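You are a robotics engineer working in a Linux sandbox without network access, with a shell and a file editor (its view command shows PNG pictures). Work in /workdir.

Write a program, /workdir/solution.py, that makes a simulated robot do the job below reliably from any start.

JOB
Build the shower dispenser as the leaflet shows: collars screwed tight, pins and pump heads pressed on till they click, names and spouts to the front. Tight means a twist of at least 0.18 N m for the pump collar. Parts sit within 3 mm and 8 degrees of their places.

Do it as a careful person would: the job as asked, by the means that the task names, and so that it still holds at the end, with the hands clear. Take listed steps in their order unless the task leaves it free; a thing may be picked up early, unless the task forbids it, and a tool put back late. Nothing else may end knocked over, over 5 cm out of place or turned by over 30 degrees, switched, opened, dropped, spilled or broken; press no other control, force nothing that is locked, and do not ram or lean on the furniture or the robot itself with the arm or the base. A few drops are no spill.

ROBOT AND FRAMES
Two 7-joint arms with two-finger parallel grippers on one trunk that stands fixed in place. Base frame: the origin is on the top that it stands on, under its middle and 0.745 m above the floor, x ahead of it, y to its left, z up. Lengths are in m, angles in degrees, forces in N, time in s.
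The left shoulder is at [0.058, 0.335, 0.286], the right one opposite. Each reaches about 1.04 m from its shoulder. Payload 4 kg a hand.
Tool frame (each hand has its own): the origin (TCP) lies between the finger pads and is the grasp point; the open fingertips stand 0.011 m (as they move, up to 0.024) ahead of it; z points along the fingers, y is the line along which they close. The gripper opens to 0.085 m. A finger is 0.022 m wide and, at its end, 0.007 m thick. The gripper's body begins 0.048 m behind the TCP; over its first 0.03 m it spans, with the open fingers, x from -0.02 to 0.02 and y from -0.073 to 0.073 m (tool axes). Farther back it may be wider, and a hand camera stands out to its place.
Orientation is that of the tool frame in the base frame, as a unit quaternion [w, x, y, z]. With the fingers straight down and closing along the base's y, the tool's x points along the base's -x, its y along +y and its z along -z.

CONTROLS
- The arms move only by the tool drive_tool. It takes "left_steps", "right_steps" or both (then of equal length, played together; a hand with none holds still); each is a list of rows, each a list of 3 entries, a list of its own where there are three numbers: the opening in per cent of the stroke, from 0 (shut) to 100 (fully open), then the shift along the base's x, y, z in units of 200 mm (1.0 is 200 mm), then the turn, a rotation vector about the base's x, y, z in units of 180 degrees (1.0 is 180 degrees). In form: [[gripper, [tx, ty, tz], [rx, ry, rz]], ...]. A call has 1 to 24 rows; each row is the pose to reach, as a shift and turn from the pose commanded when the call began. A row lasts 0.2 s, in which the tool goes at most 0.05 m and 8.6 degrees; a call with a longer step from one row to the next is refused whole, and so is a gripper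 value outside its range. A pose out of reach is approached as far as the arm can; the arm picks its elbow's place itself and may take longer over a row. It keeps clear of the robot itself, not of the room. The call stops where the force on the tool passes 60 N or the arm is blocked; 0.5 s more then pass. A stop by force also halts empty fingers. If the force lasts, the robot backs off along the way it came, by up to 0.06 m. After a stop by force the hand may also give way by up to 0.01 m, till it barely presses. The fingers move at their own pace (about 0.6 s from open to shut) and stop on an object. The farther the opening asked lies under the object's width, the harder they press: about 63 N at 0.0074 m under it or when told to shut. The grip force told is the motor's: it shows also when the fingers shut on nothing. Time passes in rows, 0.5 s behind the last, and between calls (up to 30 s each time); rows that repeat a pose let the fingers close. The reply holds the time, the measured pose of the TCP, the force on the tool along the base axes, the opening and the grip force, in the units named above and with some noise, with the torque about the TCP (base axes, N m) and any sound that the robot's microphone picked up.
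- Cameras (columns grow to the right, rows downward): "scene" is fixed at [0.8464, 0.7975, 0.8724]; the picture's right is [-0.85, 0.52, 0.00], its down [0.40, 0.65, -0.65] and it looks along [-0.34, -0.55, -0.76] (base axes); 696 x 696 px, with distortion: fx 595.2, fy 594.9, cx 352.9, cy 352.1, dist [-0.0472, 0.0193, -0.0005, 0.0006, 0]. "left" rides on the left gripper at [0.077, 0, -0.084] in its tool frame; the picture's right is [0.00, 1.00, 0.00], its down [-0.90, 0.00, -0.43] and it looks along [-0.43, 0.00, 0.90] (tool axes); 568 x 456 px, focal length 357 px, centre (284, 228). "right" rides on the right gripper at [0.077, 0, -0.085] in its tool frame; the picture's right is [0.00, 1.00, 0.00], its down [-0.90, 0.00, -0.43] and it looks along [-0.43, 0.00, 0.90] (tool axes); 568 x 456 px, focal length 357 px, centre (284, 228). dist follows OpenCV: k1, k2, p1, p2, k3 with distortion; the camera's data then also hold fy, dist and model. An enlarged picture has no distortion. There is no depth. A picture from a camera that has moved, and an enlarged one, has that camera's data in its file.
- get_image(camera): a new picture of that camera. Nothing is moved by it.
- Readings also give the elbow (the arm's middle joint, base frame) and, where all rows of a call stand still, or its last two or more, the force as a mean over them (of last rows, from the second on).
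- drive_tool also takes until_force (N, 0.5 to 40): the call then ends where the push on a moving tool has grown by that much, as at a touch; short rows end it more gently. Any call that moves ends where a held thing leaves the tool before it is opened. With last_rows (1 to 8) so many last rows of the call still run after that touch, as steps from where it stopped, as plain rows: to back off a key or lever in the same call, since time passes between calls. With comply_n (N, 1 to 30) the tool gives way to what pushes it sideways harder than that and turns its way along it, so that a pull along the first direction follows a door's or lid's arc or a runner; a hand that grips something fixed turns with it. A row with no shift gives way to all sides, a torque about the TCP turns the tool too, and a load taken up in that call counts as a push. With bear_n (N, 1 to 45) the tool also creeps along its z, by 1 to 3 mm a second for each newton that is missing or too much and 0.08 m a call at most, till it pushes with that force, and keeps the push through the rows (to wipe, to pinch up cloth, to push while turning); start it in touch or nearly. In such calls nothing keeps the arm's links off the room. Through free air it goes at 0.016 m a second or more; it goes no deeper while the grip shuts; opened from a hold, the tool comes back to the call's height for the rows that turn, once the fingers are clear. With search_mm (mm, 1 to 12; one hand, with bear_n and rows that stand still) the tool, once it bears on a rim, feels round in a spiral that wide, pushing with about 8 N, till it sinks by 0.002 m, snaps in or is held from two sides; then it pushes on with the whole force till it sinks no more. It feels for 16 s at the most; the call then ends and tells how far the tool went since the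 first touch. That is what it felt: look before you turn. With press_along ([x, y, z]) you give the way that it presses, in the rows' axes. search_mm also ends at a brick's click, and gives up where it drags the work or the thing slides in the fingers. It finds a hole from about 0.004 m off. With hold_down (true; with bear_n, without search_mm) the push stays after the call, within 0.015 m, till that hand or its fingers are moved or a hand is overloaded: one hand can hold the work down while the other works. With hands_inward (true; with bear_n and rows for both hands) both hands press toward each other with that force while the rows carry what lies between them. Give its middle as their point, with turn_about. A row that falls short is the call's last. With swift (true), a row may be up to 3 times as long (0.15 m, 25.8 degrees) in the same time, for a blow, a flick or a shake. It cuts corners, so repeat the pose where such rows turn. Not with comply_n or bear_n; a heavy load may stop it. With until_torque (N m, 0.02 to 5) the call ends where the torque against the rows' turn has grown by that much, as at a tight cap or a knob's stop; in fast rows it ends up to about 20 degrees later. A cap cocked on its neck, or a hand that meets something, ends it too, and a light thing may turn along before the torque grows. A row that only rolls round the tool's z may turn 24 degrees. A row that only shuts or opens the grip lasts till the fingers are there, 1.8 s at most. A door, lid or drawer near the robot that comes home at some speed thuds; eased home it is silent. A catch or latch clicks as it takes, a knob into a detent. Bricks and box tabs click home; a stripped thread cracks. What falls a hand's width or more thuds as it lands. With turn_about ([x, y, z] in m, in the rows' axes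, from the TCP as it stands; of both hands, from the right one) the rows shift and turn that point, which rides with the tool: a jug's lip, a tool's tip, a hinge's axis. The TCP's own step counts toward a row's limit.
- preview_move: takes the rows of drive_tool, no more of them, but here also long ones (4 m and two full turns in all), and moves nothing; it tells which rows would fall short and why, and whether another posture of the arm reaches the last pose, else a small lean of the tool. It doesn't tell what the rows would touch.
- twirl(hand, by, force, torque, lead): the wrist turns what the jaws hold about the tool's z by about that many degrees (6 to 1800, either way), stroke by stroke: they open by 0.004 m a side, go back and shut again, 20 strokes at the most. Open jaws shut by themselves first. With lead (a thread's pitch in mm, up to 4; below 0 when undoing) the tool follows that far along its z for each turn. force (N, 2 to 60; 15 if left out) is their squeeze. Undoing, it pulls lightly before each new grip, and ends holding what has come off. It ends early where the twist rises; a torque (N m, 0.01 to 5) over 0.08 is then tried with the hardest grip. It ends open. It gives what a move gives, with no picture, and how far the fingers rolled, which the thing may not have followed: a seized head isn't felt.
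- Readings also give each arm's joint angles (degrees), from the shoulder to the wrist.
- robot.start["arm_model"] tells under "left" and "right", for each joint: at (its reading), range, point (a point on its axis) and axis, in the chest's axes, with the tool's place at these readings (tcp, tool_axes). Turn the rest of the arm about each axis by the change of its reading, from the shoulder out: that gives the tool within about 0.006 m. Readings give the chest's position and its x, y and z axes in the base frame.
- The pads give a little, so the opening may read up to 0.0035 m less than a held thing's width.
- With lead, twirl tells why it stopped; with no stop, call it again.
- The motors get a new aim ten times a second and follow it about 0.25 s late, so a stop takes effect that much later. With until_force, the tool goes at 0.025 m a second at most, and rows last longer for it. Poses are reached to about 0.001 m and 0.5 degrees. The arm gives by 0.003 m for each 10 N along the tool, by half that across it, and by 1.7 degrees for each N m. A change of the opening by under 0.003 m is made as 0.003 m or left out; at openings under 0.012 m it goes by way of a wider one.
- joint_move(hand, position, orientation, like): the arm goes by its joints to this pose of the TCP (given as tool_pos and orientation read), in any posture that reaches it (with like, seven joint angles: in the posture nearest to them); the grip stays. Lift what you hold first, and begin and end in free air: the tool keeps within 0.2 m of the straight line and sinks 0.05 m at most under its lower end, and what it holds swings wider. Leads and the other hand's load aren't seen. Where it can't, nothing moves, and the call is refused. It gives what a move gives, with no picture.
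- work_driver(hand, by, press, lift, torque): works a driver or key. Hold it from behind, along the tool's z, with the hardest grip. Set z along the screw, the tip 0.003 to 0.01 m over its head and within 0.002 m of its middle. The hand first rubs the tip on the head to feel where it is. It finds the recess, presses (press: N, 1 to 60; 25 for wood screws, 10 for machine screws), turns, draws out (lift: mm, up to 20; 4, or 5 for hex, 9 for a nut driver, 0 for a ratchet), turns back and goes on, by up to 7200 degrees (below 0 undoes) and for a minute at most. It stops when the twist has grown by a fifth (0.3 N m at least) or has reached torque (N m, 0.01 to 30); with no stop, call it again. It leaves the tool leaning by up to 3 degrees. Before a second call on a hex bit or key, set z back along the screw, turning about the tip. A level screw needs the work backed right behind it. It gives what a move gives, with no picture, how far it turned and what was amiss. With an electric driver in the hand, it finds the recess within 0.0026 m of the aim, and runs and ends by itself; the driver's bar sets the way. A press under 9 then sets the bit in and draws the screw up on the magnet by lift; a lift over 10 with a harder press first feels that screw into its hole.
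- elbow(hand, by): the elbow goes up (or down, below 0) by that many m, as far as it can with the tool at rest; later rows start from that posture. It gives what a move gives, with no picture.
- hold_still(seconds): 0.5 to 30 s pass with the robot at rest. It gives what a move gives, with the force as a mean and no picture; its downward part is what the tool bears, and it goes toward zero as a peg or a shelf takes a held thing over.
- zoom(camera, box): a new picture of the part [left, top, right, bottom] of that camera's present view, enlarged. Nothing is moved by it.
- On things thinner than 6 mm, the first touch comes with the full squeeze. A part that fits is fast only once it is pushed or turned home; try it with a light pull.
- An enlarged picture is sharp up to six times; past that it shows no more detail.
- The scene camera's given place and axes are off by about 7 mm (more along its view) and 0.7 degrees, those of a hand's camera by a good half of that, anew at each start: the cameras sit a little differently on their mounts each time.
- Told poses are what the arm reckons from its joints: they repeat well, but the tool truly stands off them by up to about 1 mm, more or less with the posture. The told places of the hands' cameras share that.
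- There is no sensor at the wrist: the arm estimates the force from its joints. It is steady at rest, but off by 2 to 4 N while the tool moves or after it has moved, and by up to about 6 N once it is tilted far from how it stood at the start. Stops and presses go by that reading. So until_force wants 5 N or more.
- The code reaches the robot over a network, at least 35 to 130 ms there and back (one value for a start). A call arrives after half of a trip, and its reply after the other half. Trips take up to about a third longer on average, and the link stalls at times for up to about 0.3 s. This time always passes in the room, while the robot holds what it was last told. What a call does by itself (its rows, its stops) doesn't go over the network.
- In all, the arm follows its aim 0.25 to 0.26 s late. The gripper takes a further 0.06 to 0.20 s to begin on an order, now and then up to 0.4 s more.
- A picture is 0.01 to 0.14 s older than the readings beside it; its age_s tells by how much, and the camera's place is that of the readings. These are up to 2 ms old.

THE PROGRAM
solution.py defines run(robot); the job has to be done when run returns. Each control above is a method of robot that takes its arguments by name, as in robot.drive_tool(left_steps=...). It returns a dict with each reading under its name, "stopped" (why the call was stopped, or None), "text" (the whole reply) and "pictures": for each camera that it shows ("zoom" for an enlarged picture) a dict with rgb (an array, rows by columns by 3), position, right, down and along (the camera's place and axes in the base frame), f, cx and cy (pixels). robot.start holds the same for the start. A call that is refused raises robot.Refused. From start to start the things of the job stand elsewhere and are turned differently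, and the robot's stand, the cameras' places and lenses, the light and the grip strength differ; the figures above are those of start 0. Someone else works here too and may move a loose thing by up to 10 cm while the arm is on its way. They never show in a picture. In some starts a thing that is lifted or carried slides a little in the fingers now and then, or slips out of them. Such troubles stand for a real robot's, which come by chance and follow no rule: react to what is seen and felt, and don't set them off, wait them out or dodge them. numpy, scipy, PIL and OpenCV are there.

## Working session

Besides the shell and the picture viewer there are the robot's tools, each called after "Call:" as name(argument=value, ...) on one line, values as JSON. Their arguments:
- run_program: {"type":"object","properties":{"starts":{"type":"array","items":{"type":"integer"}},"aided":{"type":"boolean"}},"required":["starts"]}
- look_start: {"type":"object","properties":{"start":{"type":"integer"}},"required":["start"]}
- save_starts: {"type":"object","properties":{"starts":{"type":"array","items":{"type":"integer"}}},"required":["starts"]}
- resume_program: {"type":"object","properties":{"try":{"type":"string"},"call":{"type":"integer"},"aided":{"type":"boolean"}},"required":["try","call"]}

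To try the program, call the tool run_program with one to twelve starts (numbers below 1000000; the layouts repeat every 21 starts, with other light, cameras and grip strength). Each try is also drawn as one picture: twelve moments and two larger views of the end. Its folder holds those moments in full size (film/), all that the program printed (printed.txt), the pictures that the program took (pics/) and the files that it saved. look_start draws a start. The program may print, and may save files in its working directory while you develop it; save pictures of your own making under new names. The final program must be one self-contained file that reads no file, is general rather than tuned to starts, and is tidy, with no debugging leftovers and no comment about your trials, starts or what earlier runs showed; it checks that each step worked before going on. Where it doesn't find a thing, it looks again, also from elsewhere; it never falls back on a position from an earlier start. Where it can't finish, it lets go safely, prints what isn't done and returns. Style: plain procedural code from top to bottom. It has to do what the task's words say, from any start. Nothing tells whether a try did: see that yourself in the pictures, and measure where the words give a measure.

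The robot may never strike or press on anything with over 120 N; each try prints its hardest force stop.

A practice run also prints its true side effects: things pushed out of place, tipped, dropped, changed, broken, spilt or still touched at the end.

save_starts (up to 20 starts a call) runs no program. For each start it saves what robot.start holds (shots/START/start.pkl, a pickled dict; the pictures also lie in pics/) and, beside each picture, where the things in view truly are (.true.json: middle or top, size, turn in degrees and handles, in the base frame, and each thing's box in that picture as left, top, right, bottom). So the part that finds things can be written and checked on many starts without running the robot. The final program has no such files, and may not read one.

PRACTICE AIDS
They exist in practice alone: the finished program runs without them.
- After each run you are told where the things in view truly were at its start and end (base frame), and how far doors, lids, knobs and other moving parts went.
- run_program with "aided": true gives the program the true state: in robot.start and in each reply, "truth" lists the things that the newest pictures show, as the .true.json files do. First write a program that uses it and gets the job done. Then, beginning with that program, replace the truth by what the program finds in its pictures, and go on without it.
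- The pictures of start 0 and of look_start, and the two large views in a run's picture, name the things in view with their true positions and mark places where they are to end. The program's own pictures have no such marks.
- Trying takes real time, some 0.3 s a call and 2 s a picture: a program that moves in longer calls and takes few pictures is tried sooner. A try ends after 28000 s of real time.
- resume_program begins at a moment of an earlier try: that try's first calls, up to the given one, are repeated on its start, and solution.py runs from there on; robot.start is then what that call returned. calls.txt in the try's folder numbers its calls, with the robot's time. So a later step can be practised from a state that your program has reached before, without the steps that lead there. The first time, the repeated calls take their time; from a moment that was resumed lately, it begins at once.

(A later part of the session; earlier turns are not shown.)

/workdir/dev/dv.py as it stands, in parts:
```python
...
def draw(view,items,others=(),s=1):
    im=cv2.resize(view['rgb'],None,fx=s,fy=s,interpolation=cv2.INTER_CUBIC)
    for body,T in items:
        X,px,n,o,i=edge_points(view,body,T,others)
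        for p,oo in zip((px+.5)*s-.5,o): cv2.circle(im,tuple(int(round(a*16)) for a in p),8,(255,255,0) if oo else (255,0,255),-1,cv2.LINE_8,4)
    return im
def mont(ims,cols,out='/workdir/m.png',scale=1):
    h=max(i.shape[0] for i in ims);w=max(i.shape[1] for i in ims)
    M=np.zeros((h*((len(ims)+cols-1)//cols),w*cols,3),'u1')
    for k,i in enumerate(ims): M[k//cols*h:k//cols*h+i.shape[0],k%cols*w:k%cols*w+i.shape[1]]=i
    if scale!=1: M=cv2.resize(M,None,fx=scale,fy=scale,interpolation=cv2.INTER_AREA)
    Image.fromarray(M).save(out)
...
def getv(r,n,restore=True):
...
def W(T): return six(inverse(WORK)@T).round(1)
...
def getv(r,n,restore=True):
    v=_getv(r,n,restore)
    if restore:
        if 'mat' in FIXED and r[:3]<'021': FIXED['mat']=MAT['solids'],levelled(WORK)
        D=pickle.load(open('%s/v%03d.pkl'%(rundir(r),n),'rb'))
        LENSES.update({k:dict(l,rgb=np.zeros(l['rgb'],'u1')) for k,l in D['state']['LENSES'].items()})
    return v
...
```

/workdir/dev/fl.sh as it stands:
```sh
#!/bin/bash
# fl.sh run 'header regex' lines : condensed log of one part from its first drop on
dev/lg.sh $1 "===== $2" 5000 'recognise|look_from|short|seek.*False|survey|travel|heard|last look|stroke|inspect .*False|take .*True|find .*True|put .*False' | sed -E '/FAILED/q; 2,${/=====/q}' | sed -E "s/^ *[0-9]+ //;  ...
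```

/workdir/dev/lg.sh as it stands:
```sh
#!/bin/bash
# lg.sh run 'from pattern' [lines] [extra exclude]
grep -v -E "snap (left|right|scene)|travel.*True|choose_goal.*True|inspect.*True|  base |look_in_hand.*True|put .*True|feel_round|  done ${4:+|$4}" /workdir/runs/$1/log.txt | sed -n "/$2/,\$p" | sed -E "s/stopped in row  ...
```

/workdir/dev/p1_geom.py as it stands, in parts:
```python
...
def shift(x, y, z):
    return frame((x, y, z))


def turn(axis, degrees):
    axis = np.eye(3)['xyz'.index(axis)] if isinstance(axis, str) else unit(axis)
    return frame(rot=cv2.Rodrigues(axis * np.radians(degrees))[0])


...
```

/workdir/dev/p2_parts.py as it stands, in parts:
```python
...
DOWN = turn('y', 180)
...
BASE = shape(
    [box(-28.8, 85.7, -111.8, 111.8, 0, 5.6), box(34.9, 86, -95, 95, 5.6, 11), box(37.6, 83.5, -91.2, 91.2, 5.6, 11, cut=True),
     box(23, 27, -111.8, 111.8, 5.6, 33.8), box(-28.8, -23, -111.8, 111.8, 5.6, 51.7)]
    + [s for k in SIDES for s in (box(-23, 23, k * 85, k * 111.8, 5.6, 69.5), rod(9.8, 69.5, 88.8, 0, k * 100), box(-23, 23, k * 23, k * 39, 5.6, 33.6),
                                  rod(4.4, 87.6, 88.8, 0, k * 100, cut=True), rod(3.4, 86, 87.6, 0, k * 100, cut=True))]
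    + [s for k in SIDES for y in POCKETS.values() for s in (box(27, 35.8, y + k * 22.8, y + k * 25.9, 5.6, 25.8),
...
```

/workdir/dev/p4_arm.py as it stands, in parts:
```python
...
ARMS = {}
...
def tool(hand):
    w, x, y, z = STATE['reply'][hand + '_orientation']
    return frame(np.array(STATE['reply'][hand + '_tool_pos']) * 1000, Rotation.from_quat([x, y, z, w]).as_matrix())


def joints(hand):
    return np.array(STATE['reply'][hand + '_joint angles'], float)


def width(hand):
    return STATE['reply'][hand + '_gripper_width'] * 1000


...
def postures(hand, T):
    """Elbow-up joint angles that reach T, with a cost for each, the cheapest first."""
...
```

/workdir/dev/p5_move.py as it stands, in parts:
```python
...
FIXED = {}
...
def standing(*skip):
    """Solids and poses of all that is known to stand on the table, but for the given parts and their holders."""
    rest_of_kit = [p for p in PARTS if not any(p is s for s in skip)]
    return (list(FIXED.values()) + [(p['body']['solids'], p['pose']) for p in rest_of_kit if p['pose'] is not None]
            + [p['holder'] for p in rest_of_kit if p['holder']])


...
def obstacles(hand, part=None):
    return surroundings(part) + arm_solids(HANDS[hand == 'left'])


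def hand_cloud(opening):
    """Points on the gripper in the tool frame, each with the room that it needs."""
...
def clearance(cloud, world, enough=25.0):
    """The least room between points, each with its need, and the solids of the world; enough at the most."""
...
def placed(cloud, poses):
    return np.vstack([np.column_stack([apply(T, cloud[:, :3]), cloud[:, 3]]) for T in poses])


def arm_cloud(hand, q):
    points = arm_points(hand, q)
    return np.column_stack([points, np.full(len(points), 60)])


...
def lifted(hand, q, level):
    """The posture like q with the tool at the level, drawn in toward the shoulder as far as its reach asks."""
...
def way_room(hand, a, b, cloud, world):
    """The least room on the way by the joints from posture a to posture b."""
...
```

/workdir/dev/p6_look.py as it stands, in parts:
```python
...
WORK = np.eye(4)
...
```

```bash
cd /workdir && cat dev/p2_parts.py dev/p3b_search.py
```

```text
# ---------------------------------------------------------------- the kit
# The work frame lies on the mat under the middle pocket: x points to the dispenser's front, y along its bar.

MAT_TOP = 12.0
POCKETS = {'green': -62.0, 'orange': 0.0, 'blue': 62.0}
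SIDES = (-1, 1)
DOWN = turn('y', 180)

MAT = shape([box(-80, 210, -391, 391, -MAT_TOP, 0)], 12)
MAT_RIM = shape(MAT['solids'], 3)
TABLE_FRONT = 255.0
BASE = shape(
    [box(-28.8, 85.7, -111.8, 111.8, 0, 5.6), box(34.9, 86, -95, 95, 5.6, 11), box(37.6, 83.5, -91.2, 91.2, 5.6, 11, cut=True),
     box(23, 27, -111.8, 111.8, 5.6, 33.8), box(-28.8, -23, -111.8, 111.8, 5.6, 51.7)]
    + [s for k in SIDES for s in (box(-23, 23, k * 85, k * 111.8, 5.6, 69.5), rod(9.8, 69.5, 88.8, 0, k * 100), box(-23, 23, k * 23, k * 39, 5.6, 33.6),
                                  rod(4.4, 87.6, 88.8, 0, k * 100, cut=True), rod(3.4, 86, 87.6, 0, k * 100, cut=True))]
    + [s for k in SIDES for y in POCKETS.values() for s in (box(27, 35.8, y + k * 22.8, y + k * 25.9, 5.6, 25.8),
                                                            box(33.2, 35.8, y + k * 19.8, y + k * 22.8, 5.6, 25.8))])
STOPS = [box(x, x + 26, k * 96, k * 121, 0, 8) for x in (-38, 69) for k in SIDES] + [box(-28.8, 85.7, -111.8, 111.8, -12, 5.6)]
LEAFLET = shape([box(-5, 0, -210, 210, 0, 297)]
                + [box(-1, 0, y + 1, y + 100, z + 1, z + 86, cut=True) for y in (-202, -101, 0, 101) for z in (8, 95, 182)], 8)
LEANING = turn('y', -30)
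TRUNK = [rod(55, 0, 100), box(-130, 45, -35, 35, 50, 105), rod(28, 100, 1200, -20)]


def rest(pose, holder=(), by_holder=False):
    """A way for a part to lie: its pose over the surface, the wooden holder under it in the part's frame, and whether that is the plainer to see."""
    return dict(pose=pose, holder=list(holder), by_holder=by_holder)


def kind(solids, core, turns, rests, grips, step, keep=None, **facts):
    """core is a point in the part's bulk; turns tells how many turns about z leave it the same, 0 for a round part.

    A grip is a point between the pads, a turn that takes y to the closing line, the width, and how far the fingertips reach past the point.
    Among the facts: entry is how far over its place the part begins to be guided, drop how far over it it may be let go,
    and lean how far the tool may lean as it puts the part in; a part that clicks or is screwed stops at rests_at till then.
    detail is its shape with edges that are too many or too alike to fit it by.
    """
    body = dict(shape(solids, step, keep), core=np.array(core, float))
    for way in rests:
        way['body'] = both = shape(solids + [s for s in way['holder'] if s['edges']], step, keep)
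        depth = np.max([depth_in(s, both['P'] + both['radius'][:, None] * both['n1']) for s in solids], 0)
        both.update(dict(own=depth < -3) if way['by_holder'] else dict(own=depth > -0.05, core=body['core']))
    return dict({'squeeze': 8, 'rests_at': 0, 'clicks': False, 'detail': body, **facts}, body=body, core=body['core'], size=float(np.linalg.norm(body['hi'] - body['lo'])),
                turns=turns, rests=rests, anyhow=dict(rest(None), body=body), grips=grips)


def lying(height, tilt=90, axis='y'):
    return rest(shift(0, 0, height) @ turn(axis, tilt))


UPRIGHT = np.eye(4)
ALONG_X, ALONG_Y, ALONG_Z = turn('z', 90), np.eye(4), turn('x', 90)
ALL_ROUND = [turn('z', yaw) for yaw in range(0, 180, 30)]
LABEL_ROWS = [19, 21, 23]
PIN_TUBE = [rod(6.5, -23, 0)]
GRID = [box(-18, 18, -86, 86, 15, 21)] + [box(k * 15, k * 18, -86, 86, 0, 15) for k in SIDES]
SLOTS = [box(-15, 15, y - 2.8, y + 2.8, 15, 21, cut=True) for y in np.linspace(-79.3, 79.3, 18)]
KINDS = dict(
    trough=kind([box(-22, 22, -90, 90, 0, 3)]
                + [s for k in SIDES for s in (box(k * 19, k * 22, -90, 90, 3, 16), box(-19, 19, k * 87, k * 90, 3, 16))],
                (0, 0, 8), 2, [rest(UPRIGHT), lying(16, 180), lying(22), lying(90, 90, 'x')],
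                [((k * 20.5, y, 12), ALONG_X, 3, 4) for y in (12, -12, 35, -35, 60, -60) for k in SIDES]
                + [((x, y, 8), line, across, 4) for x, line, across in ((0, ALONG_X, 44), (14, ALONG_Z, 16), (-14, ALONG_Z, 16)) for y in (0, 72, -72)],
                3, entry=6, drop=3, lean=16),
    grid=kind(GRID + [SLOTS[k] for k in (0, 1, 6, 11, 16, 17)], (0, 0, 15), 2, [rest(UPRIGHT), lying(21, 180), lying(18), lying(86, 90, 'x')],
              [((0, y, 16), ALONG_X, 36, 4) for y in (0, 20, -20, 42, -42, 62, -62)]
              + [((0, y, 8), ALONG_X, 36, 4) for y in (0, 70, -70)]
              + [((k * 11, y, 10.5), ALONG_Z, 21, 4) for k in SIDES for y in (0, 70, -70)], 3, entry=13, drop=9, lean=16, detail=shape(GRID + SLOTS, 3)),
    plate=kind([box(-2.5, 2.5, -22, 22, 0, 30, 0.8)], (0, 0, 18), 1,
               [rest(UPRIGHT, [box(i * 2.9, i * 8, k * 11, k * 19, 0, 9, edges=False) for i in SIDES for k in SIDES]), lying(2.5), lying(22, 90, 'x')],
               [((0, y, z), ALONG_X, 5, 4) for y, z in ((0, 25), (0, 5), (17, 15), (-17, 15))] + [((0, 0, z), ALONG_Y, 44, 4) for z in (24, 15, 6)]
               + [((0, y, 15), ALONG_Z, 30, 4) for y in (0, 14, -14)], 1.2, entry=22, drop=8, lean=76),
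    bottle=kind([box(-22, 22, -22, 22, 0, 82, 2.5), rod(11, 82, 103.2), rod(7.5, 102, 103.2, cut=True)], (0, 0, 45), 4, [rest(UPRIGHT), lying(22)],
                [((0, 0, z), line, 44, 12) for z in (68, 52, 16) for line in (ALONG_X, ALONG_Y)],
                2, lambda P: (np.hypot(P[:, 0], P[:, 1]) > 14) | (P[:, 2] > 88), entry=64, drop=3, lean=46, squeeze=5),
    bar=kind([box(-17.9, 17.9, -111.9, 111.9, 0, 5.9)] + [rod(13.4, 4.9, 5.9, 0, y, cut=True) for y in POCKETS.values()]
             + [rod(4.5, 4.9, 5.9, 0, k * 100, cut=True) for k in SIDES], (0, 0, 3), 2,
             [rest(shift(0, 0, 10), [box(-20, 20, k * 79, k * 87, -10, 0, edges=False) for k in SIDES]), rest(UPRIGHT)],
             [((0, y, 3), ALONG_X, 36, 3.5) for y in (0, 31, -31, 85, -85)] + [((k * 12, 0, 3), ALONG_Z, 6, 4) for k in SIDES], 2.5, entry=22, drop=4, lean=16),
    pin=kind([rod(7.5, 0, 11), rod(6, 11, 12.5), rod(3, -20, 0, fillet=1)], (0, 0, 6), 0,
             [rest(shift(0, 0, 23), PIN_TUBE), lying(7.5), lying(12.5, 180)],
             [((0, 0, z), line, across, 4.5) for z, across in ((6, 15), (8, 15), (-12, 6)) for line in ALL_ROUND] + [((0, 0, -3.7), ALONG_Z, 32.5, 4.5)],
             1, entry=21, drop=10, lean=61, rests_at=7, clicks=True),
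    pump=kind([rod(10.5, 0, 1.3), rod(6, 1.3, 20, fillet=0.8), rod(3.5, 20, 31, fillet=1), rod(7, -29, 0), rod(5, -35, -29, edges=False), rod(2.5, -96, -29)],
              (0, 0, 10), 0, [rest(shift(0, 0, 98), [rod(11.1, -98, 0)], True), lying(10.5, 85.2)],
              [((0, 0, z), line, across, 8) for z, across in ((12, 12), (-15, 14)) for line in ALL_ROUND] + [((0, 0, z), ALONG_Y, 5, 4) for z in (-52, -82)],
              1.5, lambda P: np.abs(P[:, 2] + 33.5) > 5, entry=96, drop=12, lean=61),
    collar=kind([rod(14.5, 0, 19), rod(13.3, 19, 20), rod(6.4, 17, 20, cut=True), rod(11.8, 0, 17, cut=True)], (0, 0, 12), 0,
                [rest(UPRIGHT), lying(20, 180), lying(14.5)], [((0, 0, 11), line, 29, 7) for line in ALL_ROUND] + [((0, 0, 10), ALONG_Z, 20, 7)],
                1.2, entry=46, drop=10, lean=61, rests_at=7),
    head=kind([rod(12, 0, 10), rod(13, 10, 18.3, fillet=2.5), box(0, 50, -3.4, 3.4, 12.3, 16.8, 1), rod(2.2, 8.3, 12.3, 46.5, edges=False), rod(5, 0, 1.3, cut=True)],
              (0, 0, 11), 1, [rest(UPRIGHT), lying(18.3, 180), lying(13, 90, 'x'), lying(13, -90, 'x')],
              [((0, 0, 11), turn('z', yaw), 26, 7) for yaw in (0, 30, -30)]
              + [((0, 0, 9.2), ALONG_Z, 18.3, 7), ((18.5, 0, 14.5), ALONG_X, 63, 5), ((31, 0, 14.5), ALONG_Y, 6.8, 4), ((31, 0, 14.5), ALONG_Z, 4.5, 4)],
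              1.2, entry=11, drop=8, lean=61, rests_at=7, clicks=True),
    tube=kind([rod(6.5, 0, 23), rod(3.6, 21, 23, cut=True)], (0, 0, 12), 0, [rest(UPRIGHT)], [], 1))


def new_part(name, kind_name, colour, place=None, onto=None):
    return dict(KINDS[kind_name], name=name, kind=kind_name, colour=colour, place=place, onto=onto,
                pose=None, rest=None, holder=None, grip=None, lost_near=None, fast=False, done=False, failed=[], mistaken=[])


def kit():
    """The parts in the leaflet's order, each with its place in the work frame and the part that it goes onto."""
    trough = new_part('drip trough', 'trough', 'white', shift(60.4, 0, 6))
    parts = [trough, new_part('drip grid', 'grid', 'black', shift(60.4, 0, 9), trough)]
    parts += [new_part(c + ' name plate', 'plate', c, shift(30.05, y, 12)) for c, y in POCKETS.items()]
    row = [new_part(c + ' bottle', 'bottle', c, shift(0, y, 6)) for c, y in POCKETS.items()]
    parts += row + [new_part('locking bar', 'bar', 'black', shift(0, 0, 89))]
    parts += [new_part(name + ' pin', 'pin', 'red', shift(0, y, 95)) for name, y in (('first', -100), ('second', 100))]
    for name, colour, z in (('pump', 'white', 111.3), ('collar', 'chrome', 95), ('head', 'black', 132)):
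        layer = [new_part('%s of the %s bottle' % (name, c), name, colour, shift(0, POCKETS[c], z), onto) for c, onto in zip(POCKETS, row)]
        parts, row = parts + layer, layer if name == 'pump' else row
    return parts


# ---------------------------------------------------------------- the gripper

MOUNT = frame((76.75, 0, -85), Rotation.from_euler('zyx', [90, -25.5, 0], degrees=True).as_matrix())
STROKE = 85.0


def fingertip(opening):
    """How far the fingertips stand ahead of the tool point."""
    return float(np.sqrt(57.15 ** 2 - (opening / 2 - 6) ** 2) - 33.1)


def fingers(opening):
    g, tip = opening / 2, fingertip(opening)
    return [s for k in SIDES for s in (
        box(-11, 11, k * g, k * (g + 6.7), tip - 37.5, tip), box(-7.5, 7.5, k * (g + 6.7), k * (g + 12.7), tip - 38, tip - 7),
        box(-19.5, 19.5, k * g, k * (g + 14), tip - 58, tip - 38), box(-14, 14, k * (g + 14), k * (g + 31), tip - 60, tip - 40),
        box(-19.5, 19.5, 0, k * max(g + 31, 62), -100, max(tip - 58, -48)))]


HAND = [rod(39, -170, -98), box(-55, -30, -14, 14, -122, -83), box(35, 99, -14, 14, -122, -83), box(35, 79, -47, 47, -168, -139)]


def pads(opening):
    """The finger pads without their rounded corners and their hidden backs."""
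    g, tip = opening / 2 + 0.05, fingertip(opening)
    return shape([box(-11, 11, k * g, k * (g + 6.6), tip - 37.5, tip) for k in SIDES], 1.0,
                 lambda P: ~((P[:, 2] > tip - 4) & (np.abs(P[:, 0]) > 7)) & ~((np.abs(P[:, 1]) > g + 2) & (P[:, 0] < 10) & (P[:, 2] < tip - 1)))
# ---------------------------------------------------------------- searching pictures

def ramp(value, low, high):
    return np.clip((value - low) / (high - low), 0, 1)


def likeness(view, colour):
    """For each pixel, how much it looks like the colour, from 0 to 1."""
    if colour not in view['like']:
        R, G, B = (np.log(cv2.GaussianBlur(view['rgb'].astype(np.float32), (0, 0), 0.7) + 6) - np.float32(view['cast'])).transpose(2, 0, 1)
        light, tint = (R + G + B) / 3, cv2.GaussianBlur(G - (R + B) / 2, (0, 0), 1)
        plain = 1 - ramp(np.maximum(np.abs(R - B - 0.1), 2 * np.abs(tint)), 0.35, 0.55)
        mat_light, mat_tint = np.median(light), 0.09
        if len(view['mat']) > 60:
            lights, tints = sample(light, view['mat']), sample(tint, view['mat'])
            mat_tint = np.clip(np.percentile(tints, 60), 0.03, 0.15)
            mat_light = np.percentile(lights[np.argsort(np.abs(tints - mat_tint))[:len(tints) // 3]], 65)
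        grey = plain * ramp(mat_tint - tint, 0.03, 0.065)
        view['like'][colour] = dict(
            green=lambda: ramp(np.minimum(G - R, G - B), 0.14, 0.32),
            blue=lambda: ramp(np.minimum(B - R - 0.1, B - G + 0.05), 0.1, 0.3),
            orange=lambda: ramp(np.minimum(R - G, G - B), 0.18, 0.3),
            wood=lambda: ramp(np.minimum(R - G, (G - B) / 2), 0.08, 0.15),
            red=lambda: ramp(np.minimum(R + B - 2 * G, R - G - 0.1), 0.15, 0.4),
            black=lambda: np.maximum(plain * ramp(mat_light - light, 0.35, 0.7), grey * ramp(mat_light - light, -0.25, -0.05)),
            white=lambda: np.maximum(ramp(mat_tint - tint, 0.03, 0.065) * ramp(light - mat_light, -0.2, 0.05), ramp(light - mat_light, 0.25, 0.45)),
            mat=lambda: plain * ramp(cv2.GaussianBlur(tint, (0, 0), 2) - np.median(tint), 0.02, 0.05),
            chrome=lambda: np.maximum(ramp(mat_tint - tint, 0.03, 0.065), ramp(light - mat_light, 0.25, 0.45)), paper=lambda: plain)[colour]().astype(np.float32)
    return view['like'][colour]


OUTLINED = ('green', 'blue', 'orange', 'wood', 'red', 'black', 'mat')


def silhouette(view, colour):
    """A view in which the outlines of things of the colour stand out over all other edges."""
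    if colour in OUTLINED and 'outlined ' + colour not in view['like']:
        view['like']['outlined ' + colour] = np.dstack([0.15 * view['soft'], 80 * likeness(view, colour)])
    return dict(view, soft=view['like'].get('outlined ' + colour, view['soft']))


def evidence(view, colour, pixels):
    """Maps over a grid of pixels: for 16 outward ways of an outline, then for 8 ways of an inner edge."""
    spacing = np.linalg.norm(np.diff(pixels[len(pixels) // 2], axis=0), axis=1)[len(pixels) // 2]
    h, w = view['rgb'].shape[:2]
    lo = np.clip(pixels.reshape(-1, 2).min(0).astype(int) - 8, 0, [w - 2, h - 2])
    hi = np.clip(pixels.reshape(-1, 2).max(0).astype(int) + 8, lo + 2, [w, h])
    crop = np.dstack([view['soft'][lo[1]:hi[1], lo[0]:hi[0]], likeness(view, colour)[lo[1]:hi[1], lo[0]:hi[0]]])
    flat = sample(cv2.GaussianBlur(crop, (0, 0), float(np.clip(0.4 * spacing, 0.1, 8))), pixels - lo)
    gx, gy = (cv2.Sobel(flat, cv2.CV_32F, 1 - k, k, scale=1 / 8) for k in (0, 1))
    xx, xy, yy = ((a[..., :3] * b[..., :3]).sum(2) for a, b in ((gx, gx), (gx, gy), (gy, gy)))
    maps = np.zeros((24,) + xx.shape, np.float32)
    for k in range(8):
        c, s = float(np.cos(k * np.pi / 8)), float(np.sin(k * np.pi / 8))
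        power = np.maximum(c * c * xx + 2 * c * s * xy + s * s * yy, 0)
        edge = ramp(np.sqrt(power) - 1.3 * np.sqrt(np.maximum(xx + yy - power, 0)), 1, 9)
        maps[16 + k] = maps[k] = maps[8 + k] = edge
        if colour in OUTLINED:
            fall = -3.5 * (c * gx[..., 3] + s * gy[..., 3])
            maps[k], maps[8 + k] = (0.5 * edge + 0.5 * np.clip(sign * fall, 0, 1) for sign in (1, -1))
    maps = np.array([0.6 * cv2.blur(cv2.dilate(m, np.ones((3, 3))), (3, 3)) + 0.4 * m for m in maps])
    maps[:, ~in_picture(view, pixels)] = 0.15
    return maps


def about_z(yaws):
    return [turn('z', yaw) for yaw in yaws]


def search(view, body, colour, pose, turns, centre, radius, others=(), fineness=55):
    """The best place within radius of centre for a shape that lies as in pose and takes one of the turns about its core: (score, pose)."""
    eye, middle = camera(view)[:3, 3], apply(pose, body['core'])
    size = float(np.linalg.norm(body['hi'] - body['lo']))
    step = max(size / fineness, 1.0, radius / 40)
    n = int((radius * 1.2 + 1.3 * np.linalg.norm(body['P'] - body['core'], axis=1).max()) / step) + 3
    x, y = np.meshgrid(centre[0] + step * np.arange(-n, n + 1), centre[1] + step * np.arange(-n, n + 1))
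    places = np.stack([x, y, np.full(x.shape, middle[2])], -1)
    pixels = project(view, places)
    aside, spread = np.maximum(np.abs(x - centre[0]), np.abs(y - centre[1])), max(int(0.08 * size / step), 4)
    like = (sample(likeness(view, colour), pixels) > 0.6) & in_picture(view, pixels) & (aside <= radius + spread * step)
    if like.any():
        like[like] = ~covered(view, places[like] + [0, 0, 3], others, -2)
    free = (cv2.dilate(like.astype(np.uint8), np.ones((2 * spread + 1,) * 2)) > 0) & (aside <= radius)
    for solids, T in others if free.any() else ():
        local = apply(inverse(T), places[free])
        if depth_in(bounds(solids), local).max(initial=0) > 0:
            free[free] = ~filled(solids, local)
    if not free.any():
        return 0.0, None
    maps = evidence(view, colour, pixels)
    offsets = ((places[free, :2] - centre[:2]) / step).astype(np.float32)
    best = 0.0, None
    for turned in turns:
        T = shift(centre[0], centre[1], middle[2]) @ turned @ shift(*-middle) @ pose
        local, tangent, across, outline, _ = seen_edges(body, apply(inverse(T), eye), len(body['P']) // 260 + 1)
        X = apply(T, np.stack([local, local + 0.1 * tangent, local + 0.1 * across]))
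        stretch = (eye[2] - middle[2]) / np.maximum(eye[2] - X[..., 2:], 1)
        at, ahead, beside = eye[:2] + stretch * (X[..., :2] - eye[:2])
        normal = (ahead - at)[:, ::-1] * [-1, 1]
        normal *= np.sign(((beside - at) * normal).sum(1))[:, None]
        way = np.round(np.arctan2(normal[:, 1], normal[:, 0]) * 8 / np.pi).astype(np.int32) % 16
        cells = ((at - centre[:2]) / step + n + 0.5).astype(np.float32)[:, :, None] + stretch[0].astype(np.float32)[:, :, None] * offsets.T
        cells = np.clip(cells, 0, 2 * n).astype(np.int32)
        index = (np.where(outline, way, 16 + way % 8)[:, None] * (2 * n + 1) + cells[:, 1]) * (2 * n + 1) + cells[:, 0]
        weight = np.where(outline, 1.0, 0.6).astype(np.float32)
        score = weight @ maps.take(index) / max(weight.sum(), 1)
        if score.max() > best[0]:
            best = float(score.max()), shift(*offsets[score.argmax()] * step, 0) @ T
    return best


def share_shown(view, body, T, others):
    """What share of the edges that a shape turns to a camera is in its picture and not hidden."""
    return len(edge_points(view, body, T, others)[0]) / max(len(seen_edges(body, apply(inverse(T), camera(view)[:3, 3]))[0]), 1)


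def agreement(view, body, colour, T, others=()):
    """How well a shape at T agrees with a view, from 0 to 1."""
    X, pixels, normal, outline, _ = edge_points(view, body, T, others)
    if len(X) < 10:
        return 0.0
    scale = view['f'] / np.median(np.linalg.norm(X - camera(view)[:3, 3], axis=1))
    along = normal[:, ::-1] * [-1, 1]

    def slope(at, way):
        return np.linalg.norm(sum(sample(view['soft'], at + way + k * along) - sample(view['soft'], at - way + k * along) for k in (-1, 1)), axis=1) / 4

    slack = max(0.4 * scale, 0.7)
    spots = [pixels + k * slack * normal for k in (-1, -0.5, 0, 0.5, 1)]
    edge = ramp(np.max([slope(at, normal) - 1.3 * slope(at, along) for at in spots], 0), 1, 5)
    score = np.average(edge, weights=np.where(outline, 1, 0.5) * fair_shares(normal))
    if colour in OUTLINED and outline.mean() > 0.2:
        inside, outside = (sample(likeness(view, colour), pixels[outline] + k * max(1.2 * scale, 1.8) * normal[outline]).mean() for k in SIDES)
        score *= ramp(inside, 0.05, 0.45) * (1 - 0.4 * ramp(outside - inside, -0.2, 0))
    return float(score)
```

```bash
cd /workdir; grep -h "END cpu" runs/021*/log.txt runs/022*/log.txt; for s in 0 4 15 9 5 12 16 17; do echo "--- $s"; grep -c "" runs/022_start$s/log.txt; grep "held thing left" runs/022_start$s/log.txt | cut -c1-60; done; dev/fl.sh 022_start9 'pump of the green' 70
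```

```text
 821 1267.5  END cpu 161.690342987
 876 1355.7  END cpu 161.410139918
 856 1335.1  END cpu 196.12333612
 864 1337.7  END cpu 222.707112691
 904 1417.3  END cpu 279.125445227
 943 1276.8  END cpu 203.580612432
1101 1716.9  END cpu 250.057793574
1086 1829.1  END cpu 474.13093759
1056 1686.1  END cpu 228.217951064
1076 1630.9  END cpu 262.965174778
1123 1758.0  END cpu 294.062623379
1001 1480.8  END cpu 191.015866116
1028 1637.9  END cpu 484.930836566
 744 1336.7  END cpu 1761.606831531
--- 0
1058
--- 4
929
--- 15
977
--- 9
1011
 667 1023.8    ## joint_move {'stopped': 'stopped (left hand
 695 1084.7    ## joint_move {'stopped': 'stopped (left hand
--- 5
1014
--- 12
1184
 551  885.7   ## drive_tool {'stopped': 'stopped in row 3 (l
--- 16
995
--- 17
1183
1005 ===== pump green
1005 plan pump green (left, 2.1, 28, W[ -36 338 126 -180 -0. 30], W[ -0. -62 139 180 0. -30 ], 0.0, False)
1010 inspected 0.96 way0 W[-36 339 98 0.1 -0.1 -0.1]
1010 plan pump green (left, 2.1, 28, W[ -36 338 126 -180 -0.2 30 ], W[ -0. -62 139 180 0. -0. ], 0.0, False)
1023 MOVED joint_move dosing pump [-37 338 197] -> [ 36 192 8.] tilt 0 85
1029 TRUTH unknown dosing pump [ 36 192 8.] -12 85 off 93
1029 seek pump green scene arr(28, 3) 0.72 True -> True
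1029 plan pump green (left, 7.5, 20, W[ 43 181 29 179 8.8 -63], W[ 6.1 -210 30 179 10 -0. ], 0.0, True) cp
1053 inspected 0.77 way1 W[ 50 163 10 -0.9 83 -64]
1056 examined 0.76 0.78 way1 W[ 50 162 10 0. 84 -63]
1067 plan pump green (left, 6.8, 20, W[ 42 180 29 179 9.3 -63], W[ 6.1 -210 30 179 10 -0. ], 0.0, True) cp
1084 MOVED joint_move dosing pump [ 35 193 146] -> [ 5. -186 8.] tilt 85 85
1090 TRUTH unknown dosing pump [ 5. -186 8.] 123 85 off 368
1090 seek pump green scene arr(28, 3) 0.72 True -> True
1090 plan pump green (left, 10.8, 28, W[ 66 -195 27 179 24 -8.4], W[ -0. -75 139 180 -60 90 ], 0.0, False) 
1107 inspected 0.87 way1 W[ 38 -190 10 -0. 83 -8.7]
1111 examined 0.82 0.85 way1 W[ 39 -191 11 1. 84 -7.7]
1117 plan pump green (left, 10.5, 28, W[ 65 -195 27 179 24 -8.8], W[ -0. -75 139 180 -60 90 ], 0.0, False)
1136 MOVED joint_move dosing pump [ 6. -185 78] -> [ 1. -66 204] tilt 85 6
1151 measured W[ 1. -67 112 1.2 -0.1 0.1] 0.97
1151 plan pump green (left, 2.3, 28, W[ 1. -67 140 179 -1. 120 ], W[ -0. -62 139 180 0. 120 ], 0.0, False)
1153 plan pump green (left, 2.4, 28, W[ 1. -67 140 -179 -1.1 60 ], W[ -0. -62 139 180 0. 120 ], 0.0, False)
1153 plan pump green (left, 2.6, 28, W[ 1. -67 140 -178 -0.1 -0. ], W[ -0. -62 139 180 0. 120 ], 0.0, False)
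1153 plan pump green (left, 2.8, 28, W[ 1. -67 140 -179 1. -60 ], W[ -0. -62 139 180 0. 120 ], 0.0, False)
1153 plan pump green (left, 3.0, 28, W[ 1. -67 140 179 1.1 -120 ], W[ -0. -62 139 180 0. 120 ], 0.0, False)
1153 plan pump green (right, 3.4, 28, W[ 1. -67 140 178 -0.5 150 ], W[ -0. -62 139 180 0. 150 ], 0.0, False)
1159 plan pump green (right, 2.4, 28, W[ 1. -67 140 -179 -1.1 60 ], W[ -0. -62 139 180 0. 150 ], 0.0, False)
1159 plan pump green (right, 2.5, 28, W[ 1. -67 140 -178 -0.1 -0. ], W[ -0. -62 139 180 0. 150 ], 0.0, False)
1159 plan pump green (right, 2.5, 28, W[ 1. -67 140 179 0.7 -150 ], W[ -0. -62 139 -180 0. 150 ], 0.0, False)
1159 plan pump green (right, 2.8, 28, W[ 1. -67 140 -179 1. -60 ], W[ -0. -62 139 180 0. 150 ], 0.0, False)
1159 plan pump green (left, 4.4, 28, W[ 1. -67 140 178 0.1 180 ], W[ -0. -62 139 180 0. 120 ], 0.0, False)
1159 plan pump green (left, 10.1, 28, W[ 1. -76 143 179 -46 90], W[ 0. -71 142 180 -45 90 ], 0.0, False) cp
1159 plan pump green (left, 10.4, 28, W[ 1. -48 134 179 43 89], W[ 0. -42 132 180 45 90 ], 0.0, False)
1159 plan pump green (left, 10.8, 28, W[ 1. -58 144 -179 -43 -90], W[ 0. -71 142 180 -45 90 ], 0.0, False) c
1159 plan pump green (left, 10.9, 28, W[ 1. -86 133 -179 46 -89], W[ 0. -42 132 180 45 90 ], 0.0, False) cp
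1159 plan pump green (right, 11.4, 28, W[ 20 -67 133 -178 44 1.2], W[ -16 -71 132 180 45 -150 ], 0.0, Fal
1159 plan pump green (right, 10.4, 28, W[ -7.1 -81 138 179 31 -120], W[ 16 -62 137 180 30 -0. ], 0.0, False
1159 plan pump green (right, 10.6, 28, W[-18 -67 133 178 45 178], W[ -16 -71 132 180 45 -150 ], 0.0, Fa
1159 plan pump green (right, 10.7, 28, W[ 10 -67 143 178 -44 -178], W[ 9.2 -62 142 180 -45 180 ], 0.0, Fal
1159 plan pump green (right, 10.8, 28, W[ -18 -67 133 -178 -45 -1.2], W[-16 -71 132 180 -45 30 ], 0.0, Fa
1159 plan pump green (right, 11.1, 28, W[ 9. -81 138 179 -31 120], W[ 13 -70 137 180 -30 150 ], 0.0, False)
1159 plan pump green (right, 12.4, 28, W[ -8.6 -84 133 -179 -46 59], W[-16 -71 132 180 -45 30 ], 0.0, Fals
1159 plan pump green (right, 12.5, 28, W[ 9. -53 138 179 -28 -119], W[ 13 -70 137 180 -30 150 ], 0.0, Fals
1159 plan pump green (right, 12.6, 28, W[ -5. -57 142 179 14 119], W[-12 -62 140 180 15 180 ], 0.0, False) c
1159 make_room pump green -> False
1159 FAILED pump green W[ 1. -67 112 1.2 -0.1 -0. ]
```

```bash
cd /workdir && sed -n '/^ *[0-9]* 1117/,$p' runs/022_start9/log.txt | head -50 | cut -c1-210; grep -n "dosing pump\|refill" runs/022_start9/printed.txt | head
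```

```text
 713 1117.6  snap left #233 f357
 713 1117.6  plan pump of the green bottle ('left', '10.5', 28.0, 'W[  65.3 -195.    27.7  179.9   24.    -8.8]', 'W[ -0.  -75.9 139.4 180.  -60.   90. ]', '0.0', False) cpu0.9
 716 1122.0   snap left #234 f702
 716 1122.0   last look 0.9446553297545052 1.0 (0.42499993991298085, 0.14338172931810966)
 720 1127.4  take pump of the green bottle leg -> True cpu0.1
 722 1136.9    MOVED joint_move dosing pump [   6. -185.   78.] -> [  1. -66. 204.] tilt 85 6 yaw 98.0 -138.0 in tool [-1. -1. -4.] dist 62
 722 1136.9   travel left W[  0.1 -75.6 265.6 180.  -60.   90. ] pump of the green bottle -> True cpu0.2
 724 1138.0   snap left #235 f586
 725 1138.0   snap left #236 f777
 725 1138.0   look_in_hand pump of the green bottle left -> True cpu0.6
 725 1138.0   base [ 0.9  5.  -0.4 -0.   0.1  0.1]
 725 1138.0   choose_goal pump of the green bottle leg True -> True cpu0.0
 728 1147.1   short 0.2792148608791649
 731 1150.1  put pump of the green bottle leg -> True cpu1.1
 733 1151.2  snap left #237 f522
 734 1151.2  snap left #238 f720
 734 1151.2  base [-2.5 -2.   1.5 -0.  -0.   0.3]
 734 1151.2  measured W[  1.  -67.  112.7   1.2  -0.1   0.1] 0.9720441685677723
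 734 1151.2  plan pump of the green bottle ('left', '2.3', 28.0, 'W[  1.  -67.5 140.7 179.3  -1.  120. ]', 'W[ -0.  -62.  139.3 180.    0.  120. ]', '0.0', False) cpu0.4
 735 1153.6  travel left W[  0.9 -69.  210.7 179.3  -1.  120. ] -> False cpu0.2
 735 1153.6  plan pump of the green bottle ('left', '2.4', 28.0, 'W[   1.   -67.5  140.7 -179.5   -1.1   60. ]', 'W[ -0.  -62.  139.3 180.    0.  120. ]', '0.0', False) cpu0.5
 735 1153.6  travel left W[   0.9  -69.   210.7 -179.5   -1.1   60. ] -> False cpu0.3
 735 1153.6  plan pump of the green bottle ('left', '2.6', 28.0, 'W[   1.   -67.5  140.7 -178.8   -0.1   -0. ]', 'W[ -0.  -62.  139.3 180.    0.  120. ]', '0.0', False) cpu0.6
 735 1153.6  travel left W[   0.9  -69.   210.7 -178.8   -0.1   -0. ] -> False cpu0.3
 735 1153.6  plan pump of the green bottle ('left', '2.8', 28.0, 'W[   1.   -67.5  140.7 -179.3    1.   -60. ]', 'W[ -0.  -62.  139.3 180.    0.  120. ]', '0.0', False) cpu0.6
 735 1153.6  travel left W[   0.9  -69.   210.7 -179.3    1.   -60. ] -> False cpu0.3
 735 1153.6  plan pump of the green bottle ('left', '3.0', 28.0, 'W[   1.   -67.5  140.7  179.5    1.1 -120. ]', 'W[ -0.  -62.  139.3 180.    0.  120. ]', '0.0', False) cpu1.0
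 735 1153.6  travel left W[   0.9  -69.   210.7  179.5    1.1 -120. ] -> False cpu0.2
 735 1153.6  plan pump of the green bottle ('right', '3.4', 28.0, 'W[  1.  -67.5 140.7 178.9  -0.5 150. ]', 'W[ -0.  -62.  139.3 180.    0.  150. ]', '0.0', False) cpu1.2
 736 1159.8  travel left W[-568.8  220.3  417.   180.    -0.   115. ] -> False cpu0.2
 736 1159.8  plan pump of the green bottle ('right', '2.4', 28.0, 'W[   1.   -67.5  140.7 -179.5   -1.1   60. ]', 'W[ -0.  -62.  139.3 180.    0.  150. ]', '0.0', False) cpu0.5
 736 1159.8  travel left W[-568.8  220.3  417.   180.    -0.   115. ] -> False cpu0.2
 736 1159.8  plan pump of the green bottle ('right', '2.5', 28.0, 'W[   1.   -67.5  140.7 -178.8   -0.1   -0. ]', 'W[ -0.  -62.  139.3 180.    0.  150. ]', '0.0', False) cpu0.4
 736 1159.8  travel left W[-568.8  220.3  417.   180.    -0.   115. ] -> False cpu0.2
 736 1159.8  plan pump of the green bottle ('right', '2.5', 28.0, 'W[   1.   -67.5  140.7  179.     0.7 -150. ]', 'W[  -0.   -62.   139.3 -180.     0.   150. ]', '0.0', False) cpu0.4
 736 1159.8  travel left W[-568.8  220.3  417.   180.    -0.   115. ] -> False cpu0.2
 736 1159.8  plan pump of the green bottle ('right', '2.8', 28.0, 'W[   1.   -67.5  140.7 -179.3    1.   -60. ]', 'W[ -0.  -62.  139.3 180.    0.  150. ]', '0.0', False) cpu1.1
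 736 1159.8  travel left W[-568.8  220.3  417.   180.    -0.   115. ] -> False cpu0.2
 736 1159.8  plan pump of the green bottle ('left', '4.4', 28.0, 'W[  1.  -67.5 140.7 178.8   0.1 180. ]', 'W[ -0.  -62.  139.3 180.    0.  120. ]', '0.0', False) cpu3.4
 736 1159.8  travel left W[  0.9 -69.  210.7 178.8   0.1 180. ] -> False cpu0.2
 736 1159.8  plan pump of the green bottle ('left', '10.1', 28.0, 'W[  1.  -76.8 143.6 179.9 -46.2  90.1]', 'W[  0.  -71.2 142.4 180.  -45.   90. ]', '0.0', False) cpu15.8
 736 1159.8  travel left W[   0.9 -127.3  192.1  179.9  -46.2   90.1] -> False cpu0.3
 736 1159.8  plan pump of the green bottle ('left', '10.4', 28.0, 'W[  1.  -48.3 134.3 179.9  43.8  89.9]', 'W[  0.  -42.9 132.5 180.   45.   90. ]', '0.0', False) cpu15.6
 736 1159.8  travel left W[  0.9   0.2 184.8 179.9  43.8  89.9] -> False cpu0.2
 736 1159.8  plan pump of the green bottle ('left', '10.8', 28.0, 'W[   1.   -58.4  144.  -179.9  -43.8  -90.1]', 'W[  0.  -71.2 142.4 180.  -45.   90. ]', '0.0', False) cpu18.5
 736 1159.8  travel left W[   0.9   -9.9  194.5 -179.9  -43.8  -90.1] -> False cpu0.2
 736 1159.8  plan pump of the green bottle ('left', '10.9', 28.0, 'W[   1.   -86.5  133.5 -179.9   46.2  -89.9]', 'W[  0.  -42.9 132.5 180.   45.   90. ]', '0.0', False) cpu19.4
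 736 1159.8  travel left W[   0.9 -137.   182.  -179.9   46.2  -89.9] -> False cpu0.2
 736 1159.8  plan pump of the green bottle ('right', '11.4', 28.0, 'W[  20.1  -67.4  133.9 -178.3   44.9    1.2]', 'W[ -16.6  -71.6  132.5  180.    45.  -150. ]', '0.0', False) cpu20.9
 736 1159.8  travel left W[-568.8  220.3  417.   180.    -0.   115. ] -> False cpu0.2
```

```bash
cd /workdir && cat > /tmp/a.py <<'E'
exec(open('/workdir/dev/dv.py').read())
v=getv('022_start9',238)
hand='left'
print(joints(hand),W(tool(hand)),ARMS[hand]['range'].T)
world=obstacles(hand);start=joints(hand);cloud=hand_cloud(width(hand))[::3]
T=WORK@shift(0.9,-69,210.7)@turn('z',120+180)@DOWN
options,costs=postures(hand,T);print(options[:4],costs[:4])
for up in (0,180,220,270,330,400,480):
    a=lifted(hand,start,up);b=lifted(hand,options[0],up)
    print(up,a.round(),'%.0f %.0f %.0f'%(way_room(hand,start,a,cloud,world),way_room(hand,a,b,cloud,world),way_room(hand,b,options[0],cloud,world)))
for k,w in enumerate(world):
    c=clearance(arm_cloud(hand,start),[w],30),clearance(placed(cloud,[tool(hand)]),[w],30)
    if min(c)<30: print(k,c,W(w[1]))
ims=[]
for n in (235,236,237,238):
    v=getv('022_start9',n+1 if n<238 else n);v=getv('022_start9',n,False);ims.append(draw(v,[(BASE,WORK)],[t for t in standing() if t is not FIXED['base']]))
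mont(ims,2)
E
python /tmp/a.py; grep -A22 "^73[0-6] " runs/022_start9/texts.txt | grep -E "^7|left_joint|left_tool|stopped" | cut -c1-200
```

```text
[  93.9   53.3   18.1   85.9   36.7   86.6 -139.4] [   0.4 -148.5  168.5 -179.5  -65.4   89.4] [[-175. -126. -175.    2. -175. -117. -175.]
 [ 175.  126.  175.  145.  175.  117.  175.]]
[[  42.04   21.      0.04   96.88   -0.     62.13 -116.72]
 [  62.05   22.02   27.82   97.64  -11.3    63.15 -105.54]
 [  22.56   23.64  -27.47   96.13   11.97   63.16 -128.22]
 [  76.63   26.11   50.18   98.14  -21.69   66.04  -95.04]] [0.   0.1  0.1  0.38]
0 [  94.   53.   18.   86.   37.   87. -139.] -25 -25 25
180 [  94.   53.   18.   86.   37.   87. -139.] -25 -25 25
220 [  94.   49.   19.   85.   38.   90. -136.] -26 -25 25
270 [  95.   45.   19.   83.   39.   94. -132.] -26 -18 25
330 [  95.   40.   20.   80.   41.  100. -126.] -26 -12 25
400 [  95.   36.   21.   73.   44.  107. -118.] -26 -6 25
480 [  95.   34.   22.   62.   48.  115. -107.] -25 -1 25
33 (2.5851270505388584, 30.0) [-234.8 -366.9  -11.4   -0.    -0.    45.3]
34 (-24.88508331785436, 30.0) [-234.8 -366.9  -11.4   -0.    -0.    45.3]
35 (22.761599500303163, 30.0) [-234.8 -366.9  -11.4   -0.    -0.    45.3]
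36 (25.12708712825443, 30.0) [-234.8 -366.9  -11.4   -0.    -0.    45.3]
730 drive_tool {} time_s: 1149.1
left_tool_pos: [0.3529, 0.0183, 0.1599]
left_joint angles: [91.0, 53.2, 18.9, 92.3, 39.1, 79.3, -141.7]
731 drive_tool {} time_s: 1150.1
left_tool_pos: [0.3204, -0.0135, 0.18]
left_joint angles: [93.9, 53.2, 18.1, 85.9, 36.7, 86.5, -139.4]
732 hold_still {'seconds': 0.5} time_s: 1151.2
left_tool_pos: [0.3207, -0.0135, 0.1799]
left_joint angles: [93.9, 53.3, 18.1, 85.9, 36.7, 86.6, -139.4]
735 drive_tool {} time_s: 1153.6
left_tool_pos: [0.3207, -0.0135, 0.18]
left_joint angles: [93.9, 53.3, 18.1, 85.9, 36.7, 86.6, -139.4]
736 drive_tool {} time_s: 1159.8
left_tool_pos: [0.3207, -0.0135, 0.18]
left_joint angles: [93.9, 53.3, 18.1, 85.9, 36.7, 86.6, -139.4]
737 drive_tool {} time_s: 1190.8
```

View /workdir/m.png

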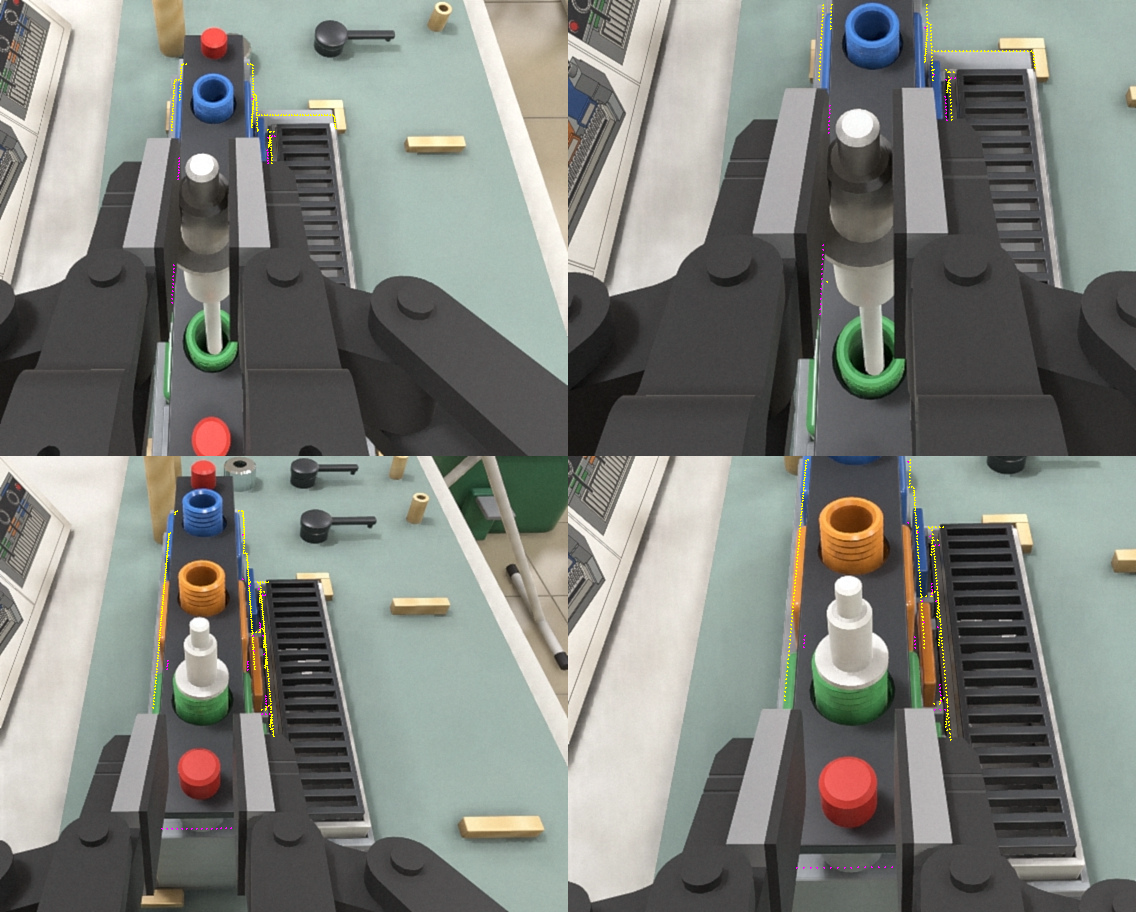

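```bash
cd /workdir && dev/fl.sh 022_start5 'pump of the orange' 24; echo; dev/fl.sh 022_start12 'second pin' 30; echo; dev/fl.sh 022_start16 'locking bar' 30
```

```text
1103 ===== pump orange
1103 plan pump orange (left, 2.0, 28, W[ -35 175 125 -179 0.1 -0.1], W[ 0. 0. 139 180 0. -30 ], 0.0, False)
1108 inspected 0.97 way0 W[-35 176 97 0.1 0.2 1.4]
1108 plan pump orange (left, 2.0, 28, W[ -35 176 125 -179 0.2 0. ], W[ 0. 0. 139 180 0. -30 ], 0.0, False)
1119 INJECT pump orange swing u0.15 W[-24 145 231 -0. 0. -5.6]
1120 MOVED dosing pump [-24 144 199] -> [-27 147 63] tilt 1 2
1122 MOVED dosing pump [-27 147 63] -> [-116 170 -5.] tilt 2 85
1125 MOVED joint_move dosing pump [-116 170 -5.] -> [-118 170 -5.] tilt 85 85
1126 TRUTH unknown dosing pump [-118 170 -5.] -36 85 off 203
1126 seek pump orange scene arr(28, 3) 0.72 True -> True
1126 plan pump orange None
1143 inspected 0.85 way1 W[-123 203 -2.4 1.1 84 98]
1146 examined 0.81 0.81 way1 W[-123 203 -2. 2.6 85 100]
1157 plan pump orange None
1165 inspected 0.87 way1 W[-122 202 -2. 0.5 83 98]
1169 examined 0.82 0.82 way1 W[-122 203 -1.6 0.2 85 98]
1179 plan pump orange None
1179 make_room pump orange -> False
1179 FAILED pump orange W[-122 203 -1.6 0.9 85 98]

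838 ===== second pin
838 plan second pin (left, 2.8, 22, W[155 207 26 180 0. 17], W[ -23 -345 27 180 0. 60 ], 0.0, True)
860 inspected 0.91 way1 W[167 211 7.2 -33 89 -14]
860 plan second pin (left, 3.0, 22, W[155 207 26 180 -0.1 18], W[ -23 -345 27 180 0. 60 ], 0.0, True)
882 INJECT second pin down2 u0.66 W[ -17 -334 12 -177 89 -117]
885 ## {stopped: LEFT} [-1.5, 0.7, -1.3] 0.0 42.0
894 seek second pin scene arr(28, 3) 0.72 True -> True
894 plan second pin (left, 10.2, 31, W[ 2.6 -307 49 -180 -29 -119], W[ -8.5 114 112 180 60 120 ], 5.1, False)
910 inspected 0.04 way-1 W[ -4.4 -322 33 178 86 -119]
913 examined -0.18 0.0 None None
915 seek second pin left arr(15, 3) 0.72 True -> True
915 plan second pin (left, 10.1, 31, W[ -11 -338 51 180 11 -93 ], W[ 73 -335 23 180 -60 30 ], 0.0, True)
953 inspected -0.07 way-1 W[ -10 -325 38 -179 17 87 ]
956 examined -0.18 0.0 None None
1017 seek second pin left arr(28, 3) 0.72 True -> True
1017 plan second pin (left, 9.6, 31, W[ 0.3 -288 42 -180 -42 -119], W[ 6.9 88 116 180 45 -60 ], 4.2, False)
1031 inspected -0.07 way-1 W[ -12 -307 32 -0. 87 61]
1034 examined -0.20 0.0 None None
1187 find second pin -> False
1187 FAILED second pin None

404 ===== locking bar
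404 plan locking bar (left, 4.0, 52, W[ 155 -0.9 32 -180 0.1 -90], W[ 0. -0. 111 -180 0. -90 ], 0.0, False)
410 inspected 0.94 way0 W[ 155 0.3 10 -0. 0. -179]
410 plan locking bar (left, 4.0, 52, W[ 155 0.3 32 -180 0. -89], W[ 0. -0. 111 -180 0. -90 ], 0.0, False)
421 INJECT locking bar swing u0.31 W[113 1.1 102 0.1 -0. 180 ]
423 MOVED locking bar [114 0. 105] -> [114 1. 7.] tilt 0 11
431 TRUTH unknown locking bar [114 1. 7.] 44 11 off 99
431 seek locking bar scene arr(28, 3) 0.72 True -> True
431 plan locking bar (left, 9.7, 52, W[ 116 95 34 -180 -0.1 89], W[ 0. 94 113 180 0. 90 ], 0.0, False)
447 inspected 0.76 way0 W[ 115 4.3 10 -0.1 -0. -179]
450 examined 0.73 0.80 way1 W[113 -1. -0.1 -0. -0. 179]
468 plan locking bar None
477 inspected 0.87 way1 W[113 1.4 0. -0.1 -0. 179]
480 examined 0.86 0.87 way1 W[113 1.1 0.7 -0.2 -0.1 179]
483 plan locking bar None
492 inspected 0.59 way1 W[115 1.7 0.4 -0.1 -0.1 179]
495 examined 0.65 0.87 way-1 W[113 0.5 9. 179 -10 179]
504 plan locking bar None
504 plan head green (left, 3.0, 42, W[121 194 28 179 -0.1 163], W[ 34 -210 27 -179 0.1 -30 ], 0.0, True)
512 inspected 0.98 way0 W[ 121 194 0.4 -0.1 -0. -166]
512 plan head green (left, 2.9, 42, W[121 194 28 179 -0.1 163], W[ 34 -210 27 -179 0.1 -30 ], 0.0, True)
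539 make_room locking bar -> True
539 plan locking bar None
547 inspected 0.89 way-1 W[113 0.7 10 179 -12 179]
550 examined 0.84 0.86 way-1 W[ 113 0.3 9.1 -179 9.9 -0.3]
558 plan locking bar None
561 inspected 0.87 way-1 W[ 113 1. 10 -179 -10 179]
564 examined 0.87 0.87 way-1 W[113 -0.2 9.2 179 -11 179]
567 plan locking bar None
567 make_room locking bar -> False
```

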